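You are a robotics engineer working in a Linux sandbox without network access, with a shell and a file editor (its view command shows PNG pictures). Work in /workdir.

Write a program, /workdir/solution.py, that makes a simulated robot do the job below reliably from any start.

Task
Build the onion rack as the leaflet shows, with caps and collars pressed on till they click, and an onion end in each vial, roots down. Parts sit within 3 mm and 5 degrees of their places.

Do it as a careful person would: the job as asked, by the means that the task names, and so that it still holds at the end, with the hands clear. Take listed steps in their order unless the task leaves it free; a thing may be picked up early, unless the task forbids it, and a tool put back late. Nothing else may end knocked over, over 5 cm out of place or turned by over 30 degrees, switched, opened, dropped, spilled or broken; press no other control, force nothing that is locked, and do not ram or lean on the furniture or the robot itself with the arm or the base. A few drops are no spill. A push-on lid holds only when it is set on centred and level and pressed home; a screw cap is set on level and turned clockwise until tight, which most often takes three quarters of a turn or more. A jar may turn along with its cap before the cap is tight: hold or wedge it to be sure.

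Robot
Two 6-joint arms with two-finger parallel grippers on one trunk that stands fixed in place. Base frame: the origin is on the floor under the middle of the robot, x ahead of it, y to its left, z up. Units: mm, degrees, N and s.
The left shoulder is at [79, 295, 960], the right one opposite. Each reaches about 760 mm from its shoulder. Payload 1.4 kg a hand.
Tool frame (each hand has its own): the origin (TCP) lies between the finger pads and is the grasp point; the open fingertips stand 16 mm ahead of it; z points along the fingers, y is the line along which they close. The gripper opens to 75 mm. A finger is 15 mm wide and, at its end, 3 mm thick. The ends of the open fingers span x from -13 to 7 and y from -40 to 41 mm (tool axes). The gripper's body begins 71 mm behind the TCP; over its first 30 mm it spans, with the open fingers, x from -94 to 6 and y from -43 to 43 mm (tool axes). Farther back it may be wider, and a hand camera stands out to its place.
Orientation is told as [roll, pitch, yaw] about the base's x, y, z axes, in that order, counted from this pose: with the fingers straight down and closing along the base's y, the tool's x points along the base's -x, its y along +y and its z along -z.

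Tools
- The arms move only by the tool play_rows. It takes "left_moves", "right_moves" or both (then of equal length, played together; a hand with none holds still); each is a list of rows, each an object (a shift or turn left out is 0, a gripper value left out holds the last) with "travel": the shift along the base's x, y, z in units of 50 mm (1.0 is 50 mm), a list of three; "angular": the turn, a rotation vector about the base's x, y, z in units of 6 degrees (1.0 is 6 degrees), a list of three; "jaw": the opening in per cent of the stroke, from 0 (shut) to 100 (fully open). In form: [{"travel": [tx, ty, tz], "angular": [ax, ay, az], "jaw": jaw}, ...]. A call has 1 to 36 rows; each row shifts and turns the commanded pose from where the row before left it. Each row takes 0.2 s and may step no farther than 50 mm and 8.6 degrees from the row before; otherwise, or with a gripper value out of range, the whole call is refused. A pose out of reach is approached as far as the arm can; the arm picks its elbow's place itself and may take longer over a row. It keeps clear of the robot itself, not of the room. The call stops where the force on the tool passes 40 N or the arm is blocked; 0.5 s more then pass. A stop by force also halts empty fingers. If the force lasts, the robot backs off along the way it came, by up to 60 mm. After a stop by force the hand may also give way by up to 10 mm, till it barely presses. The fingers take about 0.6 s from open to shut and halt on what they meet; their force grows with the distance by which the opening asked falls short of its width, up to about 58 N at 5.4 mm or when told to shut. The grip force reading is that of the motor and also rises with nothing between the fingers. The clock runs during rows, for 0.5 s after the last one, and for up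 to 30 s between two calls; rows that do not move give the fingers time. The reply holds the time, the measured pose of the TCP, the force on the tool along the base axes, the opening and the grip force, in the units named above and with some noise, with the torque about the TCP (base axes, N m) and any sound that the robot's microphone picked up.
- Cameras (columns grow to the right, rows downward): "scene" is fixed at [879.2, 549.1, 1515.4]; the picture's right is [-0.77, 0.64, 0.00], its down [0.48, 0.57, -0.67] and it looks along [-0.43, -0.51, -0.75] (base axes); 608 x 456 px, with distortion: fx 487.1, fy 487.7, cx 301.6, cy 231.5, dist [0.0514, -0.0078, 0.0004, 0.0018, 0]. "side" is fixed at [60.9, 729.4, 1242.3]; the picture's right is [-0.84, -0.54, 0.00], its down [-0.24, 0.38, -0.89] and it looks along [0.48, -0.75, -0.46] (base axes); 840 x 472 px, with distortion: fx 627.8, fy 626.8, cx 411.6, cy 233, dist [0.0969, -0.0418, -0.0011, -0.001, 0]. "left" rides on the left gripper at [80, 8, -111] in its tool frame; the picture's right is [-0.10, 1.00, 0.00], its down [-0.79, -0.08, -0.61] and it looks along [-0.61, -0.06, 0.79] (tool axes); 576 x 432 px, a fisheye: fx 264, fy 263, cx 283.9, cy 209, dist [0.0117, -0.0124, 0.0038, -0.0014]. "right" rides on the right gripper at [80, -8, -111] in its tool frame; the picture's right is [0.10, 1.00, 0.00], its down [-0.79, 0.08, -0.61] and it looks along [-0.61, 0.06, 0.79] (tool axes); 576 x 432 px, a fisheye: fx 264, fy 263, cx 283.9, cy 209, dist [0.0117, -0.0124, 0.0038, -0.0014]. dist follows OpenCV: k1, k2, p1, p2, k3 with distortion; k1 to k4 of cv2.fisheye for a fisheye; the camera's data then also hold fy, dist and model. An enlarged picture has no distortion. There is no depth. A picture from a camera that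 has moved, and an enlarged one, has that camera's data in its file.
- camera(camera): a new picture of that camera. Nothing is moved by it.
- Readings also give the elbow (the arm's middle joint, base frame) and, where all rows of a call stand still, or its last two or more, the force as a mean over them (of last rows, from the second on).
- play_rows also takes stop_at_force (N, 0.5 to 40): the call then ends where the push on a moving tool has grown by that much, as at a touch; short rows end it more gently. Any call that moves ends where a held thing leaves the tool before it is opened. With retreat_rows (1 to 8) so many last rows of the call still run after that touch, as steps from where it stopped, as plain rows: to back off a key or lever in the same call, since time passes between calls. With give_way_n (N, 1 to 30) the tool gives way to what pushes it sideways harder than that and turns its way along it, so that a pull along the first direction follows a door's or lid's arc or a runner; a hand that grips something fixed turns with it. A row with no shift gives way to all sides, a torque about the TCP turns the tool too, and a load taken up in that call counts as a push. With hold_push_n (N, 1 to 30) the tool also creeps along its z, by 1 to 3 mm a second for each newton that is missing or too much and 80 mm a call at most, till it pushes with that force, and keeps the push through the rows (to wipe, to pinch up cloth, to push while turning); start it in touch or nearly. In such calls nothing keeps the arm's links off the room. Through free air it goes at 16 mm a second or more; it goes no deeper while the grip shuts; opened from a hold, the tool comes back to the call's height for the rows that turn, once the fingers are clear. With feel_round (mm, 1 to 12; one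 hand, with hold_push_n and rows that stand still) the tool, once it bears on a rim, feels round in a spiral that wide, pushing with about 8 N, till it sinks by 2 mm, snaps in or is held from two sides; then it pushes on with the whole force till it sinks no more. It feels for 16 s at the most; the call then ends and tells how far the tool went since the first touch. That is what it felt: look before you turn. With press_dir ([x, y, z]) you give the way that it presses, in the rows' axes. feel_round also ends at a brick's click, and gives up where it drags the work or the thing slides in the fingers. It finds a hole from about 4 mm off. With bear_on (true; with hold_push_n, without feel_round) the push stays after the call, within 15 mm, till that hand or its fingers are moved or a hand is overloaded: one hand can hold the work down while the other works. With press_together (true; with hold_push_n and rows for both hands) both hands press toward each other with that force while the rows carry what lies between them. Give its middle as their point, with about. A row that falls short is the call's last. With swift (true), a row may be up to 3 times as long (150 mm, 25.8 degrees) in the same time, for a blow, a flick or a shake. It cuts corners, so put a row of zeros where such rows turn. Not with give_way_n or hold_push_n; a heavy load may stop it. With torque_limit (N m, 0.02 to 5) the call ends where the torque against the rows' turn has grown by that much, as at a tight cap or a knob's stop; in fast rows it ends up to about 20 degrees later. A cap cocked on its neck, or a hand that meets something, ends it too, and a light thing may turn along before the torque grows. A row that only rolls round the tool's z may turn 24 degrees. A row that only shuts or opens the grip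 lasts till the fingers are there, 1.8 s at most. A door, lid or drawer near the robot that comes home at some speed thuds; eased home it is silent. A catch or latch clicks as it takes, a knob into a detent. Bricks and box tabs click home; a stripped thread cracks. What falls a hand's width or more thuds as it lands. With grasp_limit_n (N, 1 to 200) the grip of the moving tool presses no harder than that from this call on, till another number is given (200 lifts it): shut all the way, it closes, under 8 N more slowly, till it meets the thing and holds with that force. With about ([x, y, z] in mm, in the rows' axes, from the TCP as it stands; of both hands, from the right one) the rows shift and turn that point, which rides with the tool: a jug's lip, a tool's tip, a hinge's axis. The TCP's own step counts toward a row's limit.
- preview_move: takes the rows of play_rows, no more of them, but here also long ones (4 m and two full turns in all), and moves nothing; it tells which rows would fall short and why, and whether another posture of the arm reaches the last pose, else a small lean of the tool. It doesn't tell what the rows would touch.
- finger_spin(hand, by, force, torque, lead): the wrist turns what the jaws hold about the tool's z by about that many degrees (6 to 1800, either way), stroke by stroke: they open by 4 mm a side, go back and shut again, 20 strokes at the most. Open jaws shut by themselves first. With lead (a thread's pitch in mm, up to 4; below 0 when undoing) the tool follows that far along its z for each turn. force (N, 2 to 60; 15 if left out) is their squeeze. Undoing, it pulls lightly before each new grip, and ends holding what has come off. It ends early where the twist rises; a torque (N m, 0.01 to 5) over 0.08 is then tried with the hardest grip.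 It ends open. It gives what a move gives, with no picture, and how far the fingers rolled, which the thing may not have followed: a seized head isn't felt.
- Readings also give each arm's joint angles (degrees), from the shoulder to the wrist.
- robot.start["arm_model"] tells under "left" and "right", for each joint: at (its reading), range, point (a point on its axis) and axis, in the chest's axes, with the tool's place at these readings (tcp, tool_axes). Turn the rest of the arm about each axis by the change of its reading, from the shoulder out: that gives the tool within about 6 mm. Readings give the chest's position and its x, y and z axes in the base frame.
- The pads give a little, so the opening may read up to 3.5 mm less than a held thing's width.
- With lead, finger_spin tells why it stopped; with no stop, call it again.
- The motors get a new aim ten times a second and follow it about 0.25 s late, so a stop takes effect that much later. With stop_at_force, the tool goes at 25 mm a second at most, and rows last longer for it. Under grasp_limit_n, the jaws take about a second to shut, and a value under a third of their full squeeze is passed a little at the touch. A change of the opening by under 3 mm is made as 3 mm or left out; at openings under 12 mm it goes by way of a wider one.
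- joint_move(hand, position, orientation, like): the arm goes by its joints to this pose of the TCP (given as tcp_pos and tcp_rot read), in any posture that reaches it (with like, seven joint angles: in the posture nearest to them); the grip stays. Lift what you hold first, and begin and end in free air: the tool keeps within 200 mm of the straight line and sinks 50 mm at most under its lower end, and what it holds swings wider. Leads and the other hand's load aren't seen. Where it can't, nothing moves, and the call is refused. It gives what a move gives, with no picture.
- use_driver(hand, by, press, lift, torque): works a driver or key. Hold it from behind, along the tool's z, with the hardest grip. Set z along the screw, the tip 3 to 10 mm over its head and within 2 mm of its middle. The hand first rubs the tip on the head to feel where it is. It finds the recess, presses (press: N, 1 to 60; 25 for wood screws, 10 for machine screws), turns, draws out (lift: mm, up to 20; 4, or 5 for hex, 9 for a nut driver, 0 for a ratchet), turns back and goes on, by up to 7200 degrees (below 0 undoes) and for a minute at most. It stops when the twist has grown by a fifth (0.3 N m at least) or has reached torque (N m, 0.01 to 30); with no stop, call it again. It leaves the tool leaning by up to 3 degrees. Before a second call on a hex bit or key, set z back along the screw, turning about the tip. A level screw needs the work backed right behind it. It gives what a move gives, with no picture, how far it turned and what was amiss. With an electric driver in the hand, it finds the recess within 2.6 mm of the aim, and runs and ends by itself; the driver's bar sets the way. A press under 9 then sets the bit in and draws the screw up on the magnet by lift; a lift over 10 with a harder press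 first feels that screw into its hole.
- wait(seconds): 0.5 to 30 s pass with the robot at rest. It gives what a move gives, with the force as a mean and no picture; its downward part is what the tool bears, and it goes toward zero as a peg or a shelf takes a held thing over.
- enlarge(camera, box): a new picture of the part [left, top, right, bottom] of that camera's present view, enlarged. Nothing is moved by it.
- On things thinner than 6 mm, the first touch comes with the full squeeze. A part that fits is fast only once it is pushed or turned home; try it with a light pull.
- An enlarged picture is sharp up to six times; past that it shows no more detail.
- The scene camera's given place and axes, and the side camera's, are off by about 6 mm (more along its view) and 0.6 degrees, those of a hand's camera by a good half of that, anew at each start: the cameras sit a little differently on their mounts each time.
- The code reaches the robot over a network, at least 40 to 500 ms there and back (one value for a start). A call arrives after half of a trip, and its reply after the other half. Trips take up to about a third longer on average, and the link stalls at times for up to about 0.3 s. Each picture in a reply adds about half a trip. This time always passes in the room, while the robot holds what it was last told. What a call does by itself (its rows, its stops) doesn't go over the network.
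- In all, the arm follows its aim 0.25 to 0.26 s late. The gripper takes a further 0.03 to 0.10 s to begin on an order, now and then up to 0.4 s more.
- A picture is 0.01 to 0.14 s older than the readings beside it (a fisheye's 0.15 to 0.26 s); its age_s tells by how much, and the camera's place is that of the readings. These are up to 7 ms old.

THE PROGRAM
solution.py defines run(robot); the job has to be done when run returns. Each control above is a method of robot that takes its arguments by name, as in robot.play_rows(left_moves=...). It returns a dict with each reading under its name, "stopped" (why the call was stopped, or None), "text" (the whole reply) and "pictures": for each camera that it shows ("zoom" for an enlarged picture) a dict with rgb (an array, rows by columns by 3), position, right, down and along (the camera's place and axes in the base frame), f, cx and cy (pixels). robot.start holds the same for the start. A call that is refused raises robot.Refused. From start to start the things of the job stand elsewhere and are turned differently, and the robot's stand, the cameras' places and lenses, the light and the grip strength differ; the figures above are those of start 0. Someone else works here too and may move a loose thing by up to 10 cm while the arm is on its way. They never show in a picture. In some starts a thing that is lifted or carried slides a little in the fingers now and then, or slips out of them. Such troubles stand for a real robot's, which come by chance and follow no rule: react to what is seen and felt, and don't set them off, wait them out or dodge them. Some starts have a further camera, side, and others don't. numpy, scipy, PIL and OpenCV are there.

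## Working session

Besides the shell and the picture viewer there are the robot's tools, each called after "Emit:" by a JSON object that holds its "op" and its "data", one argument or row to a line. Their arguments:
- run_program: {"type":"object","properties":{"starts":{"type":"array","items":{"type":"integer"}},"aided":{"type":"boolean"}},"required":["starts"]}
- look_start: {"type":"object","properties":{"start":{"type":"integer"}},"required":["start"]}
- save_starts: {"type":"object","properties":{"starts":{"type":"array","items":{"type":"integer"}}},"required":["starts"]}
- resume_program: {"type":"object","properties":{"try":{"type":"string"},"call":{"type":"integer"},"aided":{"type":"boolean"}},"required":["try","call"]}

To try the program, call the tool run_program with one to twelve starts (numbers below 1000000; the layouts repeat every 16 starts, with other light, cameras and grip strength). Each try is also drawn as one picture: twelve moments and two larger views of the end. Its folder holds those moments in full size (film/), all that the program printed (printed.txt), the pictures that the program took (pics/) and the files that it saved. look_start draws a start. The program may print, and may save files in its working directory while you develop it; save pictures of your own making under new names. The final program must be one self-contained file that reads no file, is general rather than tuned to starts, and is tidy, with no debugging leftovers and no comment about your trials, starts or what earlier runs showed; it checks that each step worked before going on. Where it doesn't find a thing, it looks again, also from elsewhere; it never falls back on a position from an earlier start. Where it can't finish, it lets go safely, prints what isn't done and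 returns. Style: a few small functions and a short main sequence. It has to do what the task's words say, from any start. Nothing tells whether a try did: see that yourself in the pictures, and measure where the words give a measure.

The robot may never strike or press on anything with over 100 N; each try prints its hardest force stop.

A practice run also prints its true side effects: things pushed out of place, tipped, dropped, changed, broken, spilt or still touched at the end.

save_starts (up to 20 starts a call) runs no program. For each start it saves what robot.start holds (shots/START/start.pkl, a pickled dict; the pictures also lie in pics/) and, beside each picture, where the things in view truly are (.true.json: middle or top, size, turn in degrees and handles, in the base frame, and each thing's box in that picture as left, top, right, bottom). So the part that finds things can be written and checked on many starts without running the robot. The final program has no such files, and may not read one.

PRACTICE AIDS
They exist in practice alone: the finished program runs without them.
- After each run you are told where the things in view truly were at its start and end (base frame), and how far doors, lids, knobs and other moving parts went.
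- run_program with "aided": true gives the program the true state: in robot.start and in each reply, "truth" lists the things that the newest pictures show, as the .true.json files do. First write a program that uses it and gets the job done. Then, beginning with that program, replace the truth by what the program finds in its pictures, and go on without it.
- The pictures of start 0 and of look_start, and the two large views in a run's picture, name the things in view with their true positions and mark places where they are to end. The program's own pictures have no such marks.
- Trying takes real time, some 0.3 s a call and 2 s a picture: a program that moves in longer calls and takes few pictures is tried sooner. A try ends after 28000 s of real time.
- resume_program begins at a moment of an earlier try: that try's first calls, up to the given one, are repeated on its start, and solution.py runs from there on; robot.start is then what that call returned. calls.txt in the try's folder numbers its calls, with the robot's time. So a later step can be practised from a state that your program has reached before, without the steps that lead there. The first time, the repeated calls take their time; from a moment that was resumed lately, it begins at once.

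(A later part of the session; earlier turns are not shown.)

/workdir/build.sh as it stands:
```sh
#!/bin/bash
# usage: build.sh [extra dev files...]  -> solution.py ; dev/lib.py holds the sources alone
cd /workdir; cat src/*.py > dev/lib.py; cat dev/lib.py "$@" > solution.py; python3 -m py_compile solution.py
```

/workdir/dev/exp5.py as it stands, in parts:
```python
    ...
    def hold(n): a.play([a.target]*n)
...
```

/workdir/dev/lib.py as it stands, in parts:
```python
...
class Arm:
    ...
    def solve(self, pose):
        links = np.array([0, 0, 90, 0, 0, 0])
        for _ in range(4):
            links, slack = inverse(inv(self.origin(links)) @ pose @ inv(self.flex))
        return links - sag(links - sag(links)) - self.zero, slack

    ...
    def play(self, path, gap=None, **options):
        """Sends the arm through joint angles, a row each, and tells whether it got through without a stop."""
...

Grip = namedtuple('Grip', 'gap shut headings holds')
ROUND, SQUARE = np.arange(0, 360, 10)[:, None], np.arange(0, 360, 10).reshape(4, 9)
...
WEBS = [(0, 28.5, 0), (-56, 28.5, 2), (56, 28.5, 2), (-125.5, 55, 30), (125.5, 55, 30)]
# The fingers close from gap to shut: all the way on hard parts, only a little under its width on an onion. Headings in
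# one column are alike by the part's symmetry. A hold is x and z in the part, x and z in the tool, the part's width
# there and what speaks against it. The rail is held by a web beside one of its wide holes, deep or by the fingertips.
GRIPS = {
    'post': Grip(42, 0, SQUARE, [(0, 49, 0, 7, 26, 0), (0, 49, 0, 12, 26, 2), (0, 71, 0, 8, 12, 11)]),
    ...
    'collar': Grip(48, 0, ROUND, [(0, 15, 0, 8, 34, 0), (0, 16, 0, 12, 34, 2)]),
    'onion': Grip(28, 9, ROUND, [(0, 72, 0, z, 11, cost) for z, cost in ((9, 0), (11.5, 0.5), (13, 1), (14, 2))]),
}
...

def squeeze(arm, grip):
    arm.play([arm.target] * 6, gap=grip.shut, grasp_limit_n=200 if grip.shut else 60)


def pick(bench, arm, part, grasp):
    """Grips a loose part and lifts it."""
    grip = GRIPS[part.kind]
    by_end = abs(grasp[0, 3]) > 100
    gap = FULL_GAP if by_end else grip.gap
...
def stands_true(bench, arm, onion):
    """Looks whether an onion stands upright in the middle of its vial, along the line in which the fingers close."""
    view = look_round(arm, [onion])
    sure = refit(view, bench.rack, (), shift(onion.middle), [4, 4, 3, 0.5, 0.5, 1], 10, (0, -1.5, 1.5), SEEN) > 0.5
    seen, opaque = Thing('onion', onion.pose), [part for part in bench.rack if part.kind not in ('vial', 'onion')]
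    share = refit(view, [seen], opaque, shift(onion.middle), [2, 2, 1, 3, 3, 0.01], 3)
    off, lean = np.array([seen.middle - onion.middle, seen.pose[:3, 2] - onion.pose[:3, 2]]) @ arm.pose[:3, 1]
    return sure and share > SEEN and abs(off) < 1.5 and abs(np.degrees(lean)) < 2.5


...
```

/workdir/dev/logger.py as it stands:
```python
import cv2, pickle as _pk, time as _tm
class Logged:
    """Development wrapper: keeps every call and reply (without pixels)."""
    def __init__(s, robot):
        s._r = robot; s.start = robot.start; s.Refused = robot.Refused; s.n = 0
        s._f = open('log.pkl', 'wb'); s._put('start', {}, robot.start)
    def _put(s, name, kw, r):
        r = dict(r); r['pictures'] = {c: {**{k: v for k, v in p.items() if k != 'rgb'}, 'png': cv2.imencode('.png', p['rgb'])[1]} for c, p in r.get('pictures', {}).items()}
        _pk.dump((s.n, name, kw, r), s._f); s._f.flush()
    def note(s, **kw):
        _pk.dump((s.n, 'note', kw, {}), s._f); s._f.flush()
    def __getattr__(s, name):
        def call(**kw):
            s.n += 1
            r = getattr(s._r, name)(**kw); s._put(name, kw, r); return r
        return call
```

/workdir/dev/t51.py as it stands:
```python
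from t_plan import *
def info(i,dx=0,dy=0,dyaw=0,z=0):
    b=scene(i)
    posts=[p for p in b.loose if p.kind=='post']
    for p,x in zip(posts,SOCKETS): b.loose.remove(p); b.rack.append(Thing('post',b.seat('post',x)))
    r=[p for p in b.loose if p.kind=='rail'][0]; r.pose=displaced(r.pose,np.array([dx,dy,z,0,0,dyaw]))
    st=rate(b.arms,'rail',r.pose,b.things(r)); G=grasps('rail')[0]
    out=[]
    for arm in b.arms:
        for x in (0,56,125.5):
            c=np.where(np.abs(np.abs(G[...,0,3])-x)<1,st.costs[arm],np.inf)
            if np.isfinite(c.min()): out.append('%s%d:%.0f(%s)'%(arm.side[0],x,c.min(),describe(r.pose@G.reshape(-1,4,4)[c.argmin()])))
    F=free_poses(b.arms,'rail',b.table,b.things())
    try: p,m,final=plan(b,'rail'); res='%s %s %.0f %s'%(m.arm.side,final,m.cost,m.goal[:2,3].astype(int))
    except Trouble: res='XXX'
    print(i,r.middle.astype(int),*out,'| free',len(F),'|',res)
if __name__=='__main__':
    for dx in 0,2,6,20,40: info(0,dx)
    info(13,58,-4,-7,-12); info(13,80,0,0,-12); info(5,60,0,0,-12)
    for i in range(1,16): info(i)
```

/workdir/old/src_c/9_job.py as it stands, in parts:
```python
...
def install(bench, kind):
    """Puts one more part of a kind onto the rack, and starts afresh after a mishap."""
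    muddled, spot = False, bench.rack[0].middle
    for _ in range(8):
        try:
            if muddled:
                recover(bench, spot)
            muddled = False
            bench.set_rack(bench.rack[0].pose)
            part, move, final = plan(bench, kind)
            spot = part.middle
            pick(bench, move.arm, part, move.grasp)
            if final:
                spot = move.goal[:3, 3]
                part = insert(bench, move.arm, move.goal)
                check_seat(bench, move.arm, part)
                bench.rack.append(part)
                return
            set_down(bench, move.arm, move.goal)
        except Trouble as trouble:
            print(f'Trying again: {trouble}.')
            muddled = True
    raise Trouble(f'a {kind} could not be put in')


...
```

Emit:
{"op": "resume_program", "data": {
  "try": "035_start174",
  "call": 390,
  "aided": true
}}

```text
start 174: the program ran to its end; ended at 900 s after 103 calls; force stops 0; side effects: on board is still touched; picture: runs/038_start174/film.png
truly, at the start (base frame, mm): slate base middle [462.0, -95.0, 754.0], turned 95.0 degrees; square post middle [527.0, 219.0, 780.0], turned -2.0 degrees; square post middle [368.0, 40.0, 780.0], turned 171.0 degrees; vial rail middle [638.0, -103.0, 758.0], turned -89.0 degrees; growing vial middle [356.0, 309.0, 784.0], turned 100.0 degrees; green onion end middle [524.0, -336.0, 759.0], turned -124.0 degrees; growing vial middle [335.0, 125.0, 784.0], turned -64.0 degrees; green onion end middle [502.0, -370.0, 759.0], turned -124.0 degrees; growing vial middle [385.0, 247.0, 784.0], turned -82.0 degrees; green onion end middle [479.0, -403.0, 759.0], turned -124.0 degrees; growing vial middle [497.0, 124.0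, 784.0], turned -168.0 degrees; green onion end middle [457.0, -436.0, 759.0], turned -124.0 degrees; post cap middle [544.0, 115.0, 749.0], turned 90.0 degrees; post cap middle [635.0, 148.0, 749.0], turned 133.0 degrees; vial collar middle [349.0, -241.0, 749.0], turned 19.0 degrees; vial collar middle [325.0, -486.0, 749.0], turned 158.0 degrees
truly, at the end (base frame, mm): slate base middle [462.0, -95.0, 754.0], turned 95.0 degrees; square post middle [450.0, 36.0, 794.0], turned 5.0 degrees; square post middle [475.0, -227.0, 794.0], turned 95.0 degrees; vial rail middle [462.0, -96.0, 818.0], turned -85.0 degrees; growing vial middle [470.0, -179.0, 798.0], turned 28.0 degrees; green onion end middle [517.0, -326.0, 759.0], turned -124.0 degrees; growing vial middle [465.0, -123.0, 798.0], turned -93.0 degrees; green onion end middle [496.0, -359.0, 759.0], turned -125.0 degrees; growing vial middle [459.0, -67.0, 798.0], turned -125.0 degrees; green onion end middle [475.0, -392.0, 759.0], turned -123.0 degrees; growing vial middle [454.0, -11.0, 798.0], turned 168.0 degrees; green onion end middle [455.0, -9.0, 826.0], turned -124.0 degrees; post cap middle [475.0, -227.0, 833.0], turned 35.0 degrees; post cap middle [450.0, 36.0, 833.0], turned 120.0 degrees; vial collar middle [465.0, -123.0, 845.0], turned 36.0 degrees; vial collar middle [470.0, -179.0, 845.0], turned -159.0 degrees
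0L3,0L8 h4.8 10.4/7 10.4/6 | h1.3 10.4/6 10.4/7 | h4.5 10.4/7 10.4/7 | h2.3 10.8/4 10.1/25 | h4.5 10.8/4 10.1/25 | h1.8 10.4/5 10.4/5
0L5,0L8 h5.9 10.4/6 10.4/6 | h2.3 10.4/8 10.4/8 | h4.5 10.4/6 10.4/6 | h2.7 10.4/6 10.4/6 | h5.1 10.4/6 10.4/5 | h3.2 10.4/6 10.4/7
0L4,0L7,0L10 h5.8 10.4/8 10.4/7 10.4/8 | h2.3 10.8/3 10.1/25 10.1/25 | h5.0 10.4/4 10.4/5 9.7/26 | h1.5 10.4/7 10.4/7 10.4/6 | h4.2 10.1/24 10.1/23 10.1/24 | h2.3 10.4/8 10.4/7 10.4/7
9,0L8 h4.8 9.7/28 9.7/28 | h2.5 10.1/26 10.1/26 | h5.2 10.1/26 10.1/26 | h4.0 10.1/26 10.1/27 | h5.3 10.1/25 10.1/24 | h3.4 10.1/26 10.1/26
```

```bash
cd /workdir/dev && export OMP_NUM_THREADS=1 OPENBLAS_NUM_THREADS=1; cat t77.py; timeout 400 python3 t77.py 035 | cut -c1-220 | head -70; cat hooks.py
```

```text
from t51 import *
from fits import records
import os,re
rows=[]
for key in sorted(os.listdir('/workdir/runs')):
    if not re.match(sys.argv[1],key): continue
    last={}; look=None; pend=None
    for n,name,kw,r in records(key):
        if name=='play_rows':
            side='left' if 'left_moves' in kw else 'right'; last=dict(p=np.array(r[side+'_tcp_pos']),j=np.array(r[side+'_joint angles']),gap=r[side+'_finger_gap'],f=r[side+'_grip_force'])
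            if look: look['seq'].append((last['p']-look['p'])@look['y'])
            if 'grasp_limit_n' in kw and look: pend=dict(look,sq=last,seq=list(look['seq']))
        if name=='note' and kw.get('what')=='align': al=kw
        if name=='note' and kw.get('what')=='say' and 'TRUE?' in kw['text']:
            w=kw['text'].split(); off=float(w[w.index('off')+1]); y=al['tool'][:3,1]; seat=al['things'][0][1]
            e0=(carry(al['tool'],[8*Z])[0]-seat[:3,3])@y
            if pend: rows.append((pend['off'],pend['e0'],*(pend['e0']+np.array(pend['seq'][:4])),off,e0,pend['sq']['gap'],pend['sq']['f']))
            pend=None; look=dict(p=last['p'],y=y,e0=e0,off=off,seq=[]) if w[2]=='0' else None
R=np.array(rows); print('before e0 | stages.. squeeze | after, e0 after, gap, force'); print(R[:22]); print(len(R),'rms',np.sqrt((R[:,:8]**2).mean(0)),'res',np.std(R[:,6]-R[:,5]),np.corrcoef(R[:,6],R[:,5])[0,1])
before e0 | stages.. squeeze | after, e0 after, gap, force
[[-2.1  -4.29 -0.07  1.8   0.14  0.14 -2.   -0.92  9.9   6.  ]
 [-2.   -0.92  0.18 -1.42 -2.62 -2.72 -1.    1.21  8.6  59.9 ]
 [ 3.   -1.27 -0.64 -0.93 -1.71 -1.02 -1.9  -1.31 10.2   1.2 ]
 [-1.9  -1.31 -1.43 -2.5  -4.5  -4.59 -1.3  -4.31  9.2   7.4 ]
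 [-1.9  -1.2   1.31  1.37  1.75  1.75 -1.    0.65  9.6   5.1 ]
 [ 1.6  -6.78 -0.85  0.77 -0.04  0.09  0.8  -0.28  9.6   5.5 ]
 [-2.3  -0.53 -0.88  0.58 -0.19  0.12 -2.4  -3.11  9.6   4.  ]
 [-2.4  -3.11  0.26 -0.83 -0.89 -1.34 -0.6   0.69  8.9  52.6 ]
 [-2.4   0.09  0.98  0.07  0.43  0.21  1.1   2.23  8.9  53.5 ]
 [ 1.6   2.93  3.28  4.23  3.63  3.61 -1.8  -1.51  8.6  55.7 ]
 [-1.8  -1.51  1.4   2.9   0.29 -0.1  -2.6  -2.51 10.1   1.6 ]
 [-2.6  -2.51  0.55  2.39  0.6   1.08  0.6   1.17  8.6  56.  ]
 [ 2.4  -0.9  -3.32  0.27  1.26  2.86  2.3   1.35  8.6  55.7 ]
 [ 2.3   1.35  1.02  0.18  0.42  0.32 -2.5  -3.86  9.7  25.6 ]
 [-2.5  -3.86  4.02  2.42  0.41  0.36 -0.2  -1.04  8.6  55.9 ]
 [ 2.7   1.1  -1.53  1.11  0.81  0.37  0.5  -1.72  8.6  56.1 ]
 [-1.8  -4.15  2.59 -0.37 -1.43 -1.82 -0.4  -1.62  9.7   6.1 ]
 [-1.9  -1.68 -0.42 -0.68  0.58  0.61  2.1   4.24  9.   55.9 ]
 [ 2.1   4.24  0.44  2.92  5.47  5.4   2.    2.43  8.6  56.2 ]
 [ 2.    2.43  1.59  0.84  0.71  1.17  1.4   1.28  9.   56.6 ]
 [ 2.2  -1.03 -0.91 -1.21 -1.97 -1.73  0.7  -1.36  9.7   7.2 ]
 [ 2.1  -1.04 -0.06 -1.67 -1.77 -0.93 -0.1  -1.11  9.   50.8 ]]
39 rms [2.23 2.95 1.69 1.73 1.97 2.08 1.61 2.46] res 2.1436370636367057 0.3084155064729959


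# ---- development hooks
import time as _time
np.set_printoptions(precision=1, suppress=True, linewidth=200)
KINDS = {'slate base': 'base', 'square post': 'post', 'vial rail': 'rail', 'growing vial': 'vial', 'green onion end': 'onion', 'post cap': 'cap', 'vial collar': 'collar'}
_dbg = dict(robot=None, quiet=True, bench=None)


def say(*a):
    _dbg['robot'].note(what='say', text=' '.join(str(x) for x in a))


def _wrap(name):
    def deco(g):
        f = globals()[name]
        globals()[name] = lambda *a, **k: g(f, *a, **k)
    return deco


@_wrap('refit')
def _(f, view, things, others, pivot, spread, reach, turns=(0,), least=0.0):
    before = [(t.kind, t.pose, t.solids) for t in things]
    share = f(view, things, others, pivot, spread, reach, turns, least)
    move = things[0].pose @ inv(before[0][1])
    _dbg['robot'].note(what='align', pose=view.pose, things=before, others=[(t.kind, t.pose, t.solids) for t in others],
                       pivot=pivot, spread=spread, reach=reach, move=move, share=share, pic=view.number, tool=view.tool, gap=view.gap)
    _dbg['last'] = share, gap_between(pivot, move @ pivot); _dbg.setdefault('shares', []).append(share)
    return share


_view = Arm.view
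def _numbered(self, picture):
    view = _view(self, picture); view.number = self.robot.n; view.tool = view.pose @ inv(self.mount); view.gap = self.gap
    return view
Arm.view = _numbered


def _true(arm, kind, near):
    T = [t for t in arm.reply.get('truth', []) if KINDS.get(t['name']) == kind]
    B = [t for t in arm.reply.get('truth', []) if t['name'] == 'slate base']
    if B: _dbg['B'] = B[0]
    if not T or 'B' not in _dbg or not _dbg['bench'].rack: return None
    base = _dbg['bench'].rack[0].pose
    B = shift(*_dbg['B']['centre'][:2], 740) @ turn('z', _dbg['B']['yaw'])
    if B[:3, 0] @ base[:3, 0] < 0: B = B @ turn('z', 180)
    W = base @ inv(B)
    t = min(T, key=lambda t: norm(carry(W, [t['centre']])[0] - near))
    d = carry(W, [t['centre']])[0] - near
    return (d, t['tilt']) if norm(d) < 150 else None


@_wrap('calibrate')
def _(f, arm, base):
    base, views = f(arm, base)
    _dbg['robot'].note(what='cal', side=arm.side, zero=arm.zero, flex=arm.flex, mount=arm.mount, foot=arm.foot, base=base, offset=arm.offset)
    say('CAL', arm.side, 'zero', arm.zero, 'offset', gap_between(np.eye(4), arm.offset), 'foot', gap_between(arm.shoulder, arm.foot), 'shares', np.round(_dbg.pop('bases', []), 2).tolist())
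    return base, views


@_wrap('fit_base')
def _(f, *a):
    r = f(*a); _dbg.setdefault('bases', []).append(r[0]); return r


@_wrap('take_stock')
def _(f, bench, views):
    t0 = _time.process_time(); f(bench, views)
    _dbg['robot'].note(what='stock', views=[(v.number, v.pose, v.tool, v.gap) for v in views], things=[(t.kind, t.pose, t.solids) for t in bench.things()], table=(bench.table.pose, bench.table.solids), rack=len(bench.rack))
    say('STOCK %.0fs' % (_time.process_time() - t0), 'base', bench.rack[0].middle, np.round(_dbg.pop('bases', []), 2).tolist(), 'rack', len(bench.rack), *['%s%s' % (t.kind, t.middle.astype(int)[:2].tolist()) for t in bench.loose])


@_wrap('plan')
def _(f, bench, kind):
    t0 = _time.process_time(); part, m, final = f(bench, kind)
    pitch = lambda p: -np.degrees(np.arctan2(p[2, 0], -p[2, 2]))
    say('PLAN', kind, m.arm.side, 'final' if final else 'relay', part.middle.astype(int), '->', m.goal[:3, 3].astype(int), 'cost %.1f pitch %.0f>%.0f' % (m.cost, pitch(part.pose @ m.grasp), pitch(m.goal @ m.grasp)),
        'hold', m.grasp[:3, 3], 't=%.0f cpu %.0f' % (m.arm.reply['clock'], _time.process_time() - t0))
    return part, m, final


@_wrap('pick')
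def _(f, bench, arm, part, grasp):
    before = part.middle; f(bench, arm, part, grasp)
    say('  picked: moved', part.middle - before, 'share %.2f' % _dbg['last'][0], 'gap', arm.gap, 'load', gap_between(inv(grasp), arm.load.pose)[:3], 'true', _true(arm, part.kind, arm.held.middle))


@_wrap('look_at_load')
def _(f, arm, view, others):
    before = arm.load.pose; _dbg['shares'] = []; r = f(arm, view, others); _dbg['load'] = max(_dbg['shares']), gap_between(before, arm.load.pose); return r


@_wrap('sight')
def _(f, bench, arm, goal, reach):
    try:
        return f(bench, arm, goal, reach)
    finally:
        say('  sight load %.2f' % _dbg['load'][0], _dbg['load'][1], 'rack %.2f' % _dbg['last'][0], _dbg['last'][1][:3], 'tilt %.0f' % tilt_of(arm.held.pose), 'true', _true(arm, arm.load.kind, arm.held.middle))


def _traced(name):
    @_wrap(name)
    def _(f, arm, goal, *a):
        r = f(arm, goal, *a)
        say('  ', name, r, 'h %.1f' % height_over(arm, goal), gap_between(goal, arm.held.pose), 'F', arm.reply[arm.side + '_ft_force'], 'gap', arm.gap, 'clicks', arm.clicks,
            'true', _true(arm, arm.load.kind, Thing(arm.load.kind, goal).middle))
        return r


for _n in ('enter', 'sink', 'press'):
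    _traced(_n)


@_wrap('check_seat')
def _(f, bench, arm, part):
    n = arm.robot.n
    try:
        f(bench, arm, part)
    finally:
        say('  CHECK', part.kind, '%.2f' % _dbg['last'][0], _dbg['last'][1], 'true', _true(arm, part.kind, part.middle), 'calls', arm.robot.n - n, 'ok' if part in bench.rack else 'REJECTED')


@_wrap('set_down')
def _(f, bench, arm, goal):
    f(bench, arm, goal); part = bench.loose[-1]; say('  set down', part.kind, 'load %.2f' % _dbg['load'][0], _dbg['load'][1], 'true', _true(arm, part.kind, part.middle))


_init = Trouble.__init__
def _trouble(self, text):
    _init(self, text)
    if text != 'out of sight': say('TROUBLE', text)
Trouble.__init__ = _trouble

_Bench = Bench.__init__
def _bench(self, robot):
    _Bench(self, robot); _dbg['bench'] = self
Bench.__init__ = _bench


@_wrap('run')
def _(f, robot):
    _dbg['robot'] = Logged(robot); f(_dbg['robot'])


@_wrap('stands_true')
def _(f, bench, arm, onion):
    _dbg['shares'] = []; r = f(bench, arm, onion); y = arm.pose[:3, 1]; t = _true(arm, 'onion', onion.middle); d = _dbg['last'][1]
    say('  TRUE?', arm.side[0], int(r), 'x %.0f' % (inv(bench.rack[0].pose) @ onion.pose)[0, 3], 'pitch %.0f' % (180 - tilt_of(arm.pose)), 'shares %.2f %.2f' % tuple(_dbg['shares']), 'off %.1f lean %.1f' % (d[:3] @ y, np.cross(d[3:], Z) @ y),
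        'true off %.1f (%.1f) tilt %d' % (t[0] @ y, norm(t[0][:2]), t[1]) if t else '')
    return r
```

```bash
cd /workdir && python3 - <<'E'
import re
p='src/5_plan.py'; s=open(p).read()
s=s.replace("namedtuple('Grip', 'gap shut headings holds')","namedtuple('Grip', 'gap forces headings holds')")
s=s.replace("""# The fingers close from gap to shut: all the way on hard parts, only a little under its width on an onion. Headings in
# one column are alike by the part's symmetry. A hold is x and z in the part, x and z in the tool, the part's width
# there and what speaks against it. The rail is held by a web beside one of its wide holes, deep or by the fingertips.
""","""FIRM, GENTLE = (60,), (3, 6, 12)
# The fingers close from their gap with the least of the forces that brings them onto the part. Headings in one column
# are alike by the part's symmetry. A hold is x and z in the part, x and z in the tool, the part's width there and what
# speaks against it. The rail is held by a web beside one of its wide holes, deep or by the fingertips.
""")
for k in ('42','50','40','46','48'):
    s=s.replace("Grip(%s, 0, "%k,"Grip(%s, FIRM, "%k)
s=s.replace("Grip(28, 9, ROUND, [(0, 72, 0, z, 11, cost)","Grip(28, GENTLE, ROUND, [(0, 72, 0, z, 10, cost)")
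open(p,'w').write(s)
p='src/8_handle.py'; s=open(p).read()
s=s.replace("""def squeeze(arm, grip):
    arm.play([arm.target] * 6, gap=grip.shut, grasp_limit_n=200 if grip.shut else 60)
""",'''def squeeze(arm, grip):
    """Shuts the fingers, and tells whether they have come to rest at the width of one of the grip's holds."""
    for force in grip.forces:
        arm.play([arm.target] * 6, gap=0, grasp_limit_n=force)
        if arm.grips and any(abs(arm.gap + 1.5 - hold[4]) <= 3.5 for hold in grip.holds):
            return True
    return False
''')
s=s.replace("""    squeeze(arm, grip)
    if not arm.grips or all(abs(arm.gap + 1.5 - hold[4]) > 3.5 for hold in grip.holds):
""","""    if not squeeze(arm, grip):
""")
s=s.replace("abs(off) < 1.5 and","abs(off) < 1.8 and").replace("""    for _ in range(4):
        if stands_true""","""    for _ in range(8):
        if stands_true""")
open(p,'w').write(s)
E
diff -r old/src_l src; ./build.sh dev/logger.py dev/hooks.py; awk 'length>120' dev/lib.py
```

```text
diff -r old/src_l/5_plan.py src/5_plan.py
5c5
< Grip = namedtuple('Grip', 'gap shut headings holds')
---
> Grip = namedtuple('Grip', 'gap forces headings holds')
9,11c9,12
< # The fingers close from gap to shut: all the way on hard parts, only a little under its width on an onion. Headings in
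< # one column are alike by the part's symmetry. A hold is x and z in the part, x and z in the tool, the part's width
< # there and what speaks against it. The rail is held by a web beside one of its wide holes, deep or by the fingertips.
---
> FIRM, GENTLE = (60,), (3, 6, 12)
> # The fingers close from their gap with the least of the forces that brings them onto the part. Headings in one column
> # are alike by the part's symmetry. A hold is x and z in the part, x and z in the tool, the part's width there and what
> # speaks against it. The rail is held by a web beside one of its wide holes, deep or by the fingertips.
13,14c14,15
<     'post': Grip(42, 0, SQUARE, [(0, 49, 0, 7, 26, 0), (0, 49, 0, 12, 26, 2), (0, 71, 0, 8, 12, 11)]),
<     'rail': Grip(50, 0, OBLONG, [(x, 12, -3, 3.8, width, cost) for x, width, cost in WEBS]
---
>     'post': Grip(42, FIRM, SQUARE, [(0, 49, 0, 7, 26, 0), (0, 49, 0, 12, 26, 2), (0, 71, 0, 8, 12, 11)]),
>     'rail': Grip(50, FIRM, OBLONG, [(x, 12, -3, 3.8, width, cost) for x, width, cost in WEBS]
16,19c17,20
<     'cap': Grip(40, 0, ROUND, [(0, 13, 0, 8, 24, 0), (0, 14, 0, 12, 24, 1), (0, 14.5, -5, 14, 24, 4)]),
<     'vial': Grip(46, 0, ROUND, [(0, 79, 0, 8, 32, 0), (0, 84, 0, 8, 32, 1.5)]),
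<     'collar': Grip(48, 0, ROUND, [(0, 15, 0, 8, 34, 0), (0, 16, 0, 12, 34, 2)]),
<     'onion': Grip(28, 9, ROUND, [(0, 72, 0, z, 11, cost) for z, cost in ((9, 0), (11.5, 0.5), (13, 1), (14, 2))]),
---
>     'cap': Grip(40, FIRM, ROUND, [(0, 13, 0, 8, 24, 0), (0, 14, 0, 12, 24, 1), (0, 14.5, -5, 14, 24, 4)]),
>     'vial': Grip(46, FIRM, ROUND, [(0, 79, 0, 8, 32, 0), (0, 84, 0, 8, 32, 1.5)]),
>     'collar': Grip(48, FIRM, ROUND, [(0, 15, 0, 8, 34, 0), (0, 16, 0, 12, 34, 2)]),
>     'onion': Grip(28, GENTLE, ROUND, [(0, 72, 0, z, 10, cost) for z, cost in ((9, 0), (11.5, 0.5), (13, 1), (14, 2))]),
diff -r old/src_l/8_handle.py src/8_handle.py
44c44,49
<     arm.play([arm.target] * 6, gap=grip.shut, grasp_limit_n=200 if grip.shut else 60)
---
>     """Shuts the fingers, and tells whether they have come to rest at the width of one of the grip's holds."""
>     for force in grip.forces:
>         arm.play([arm.target] * 6, gap=0, grasp_limit_n=force)
>         if arm.grips and any(abs(arm.gap + 1.5 - hold[4]) <= 3.5 for hold in grip.holds):
>             return True
>     return False
56,57c61
<     squeeze(arm, grip)
<     if not arm.grips or all(abs(arm.gap + 1.5 - hold[4]) > 3.5 for hold in grip.holds):
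---
>     if not squeeze(arm, grip):
253c257
<     return sure and share > SEEN and abs(off) < 1.5 and abs(np.degrees(lean)) < 2.5
---
>     return sure and share > SEEN and abs(off) < 1.8 and abs(np.degrees(lean)) < 2.5
269c273
<     for _ in range(4):
---
>     for _ in range(8):
```

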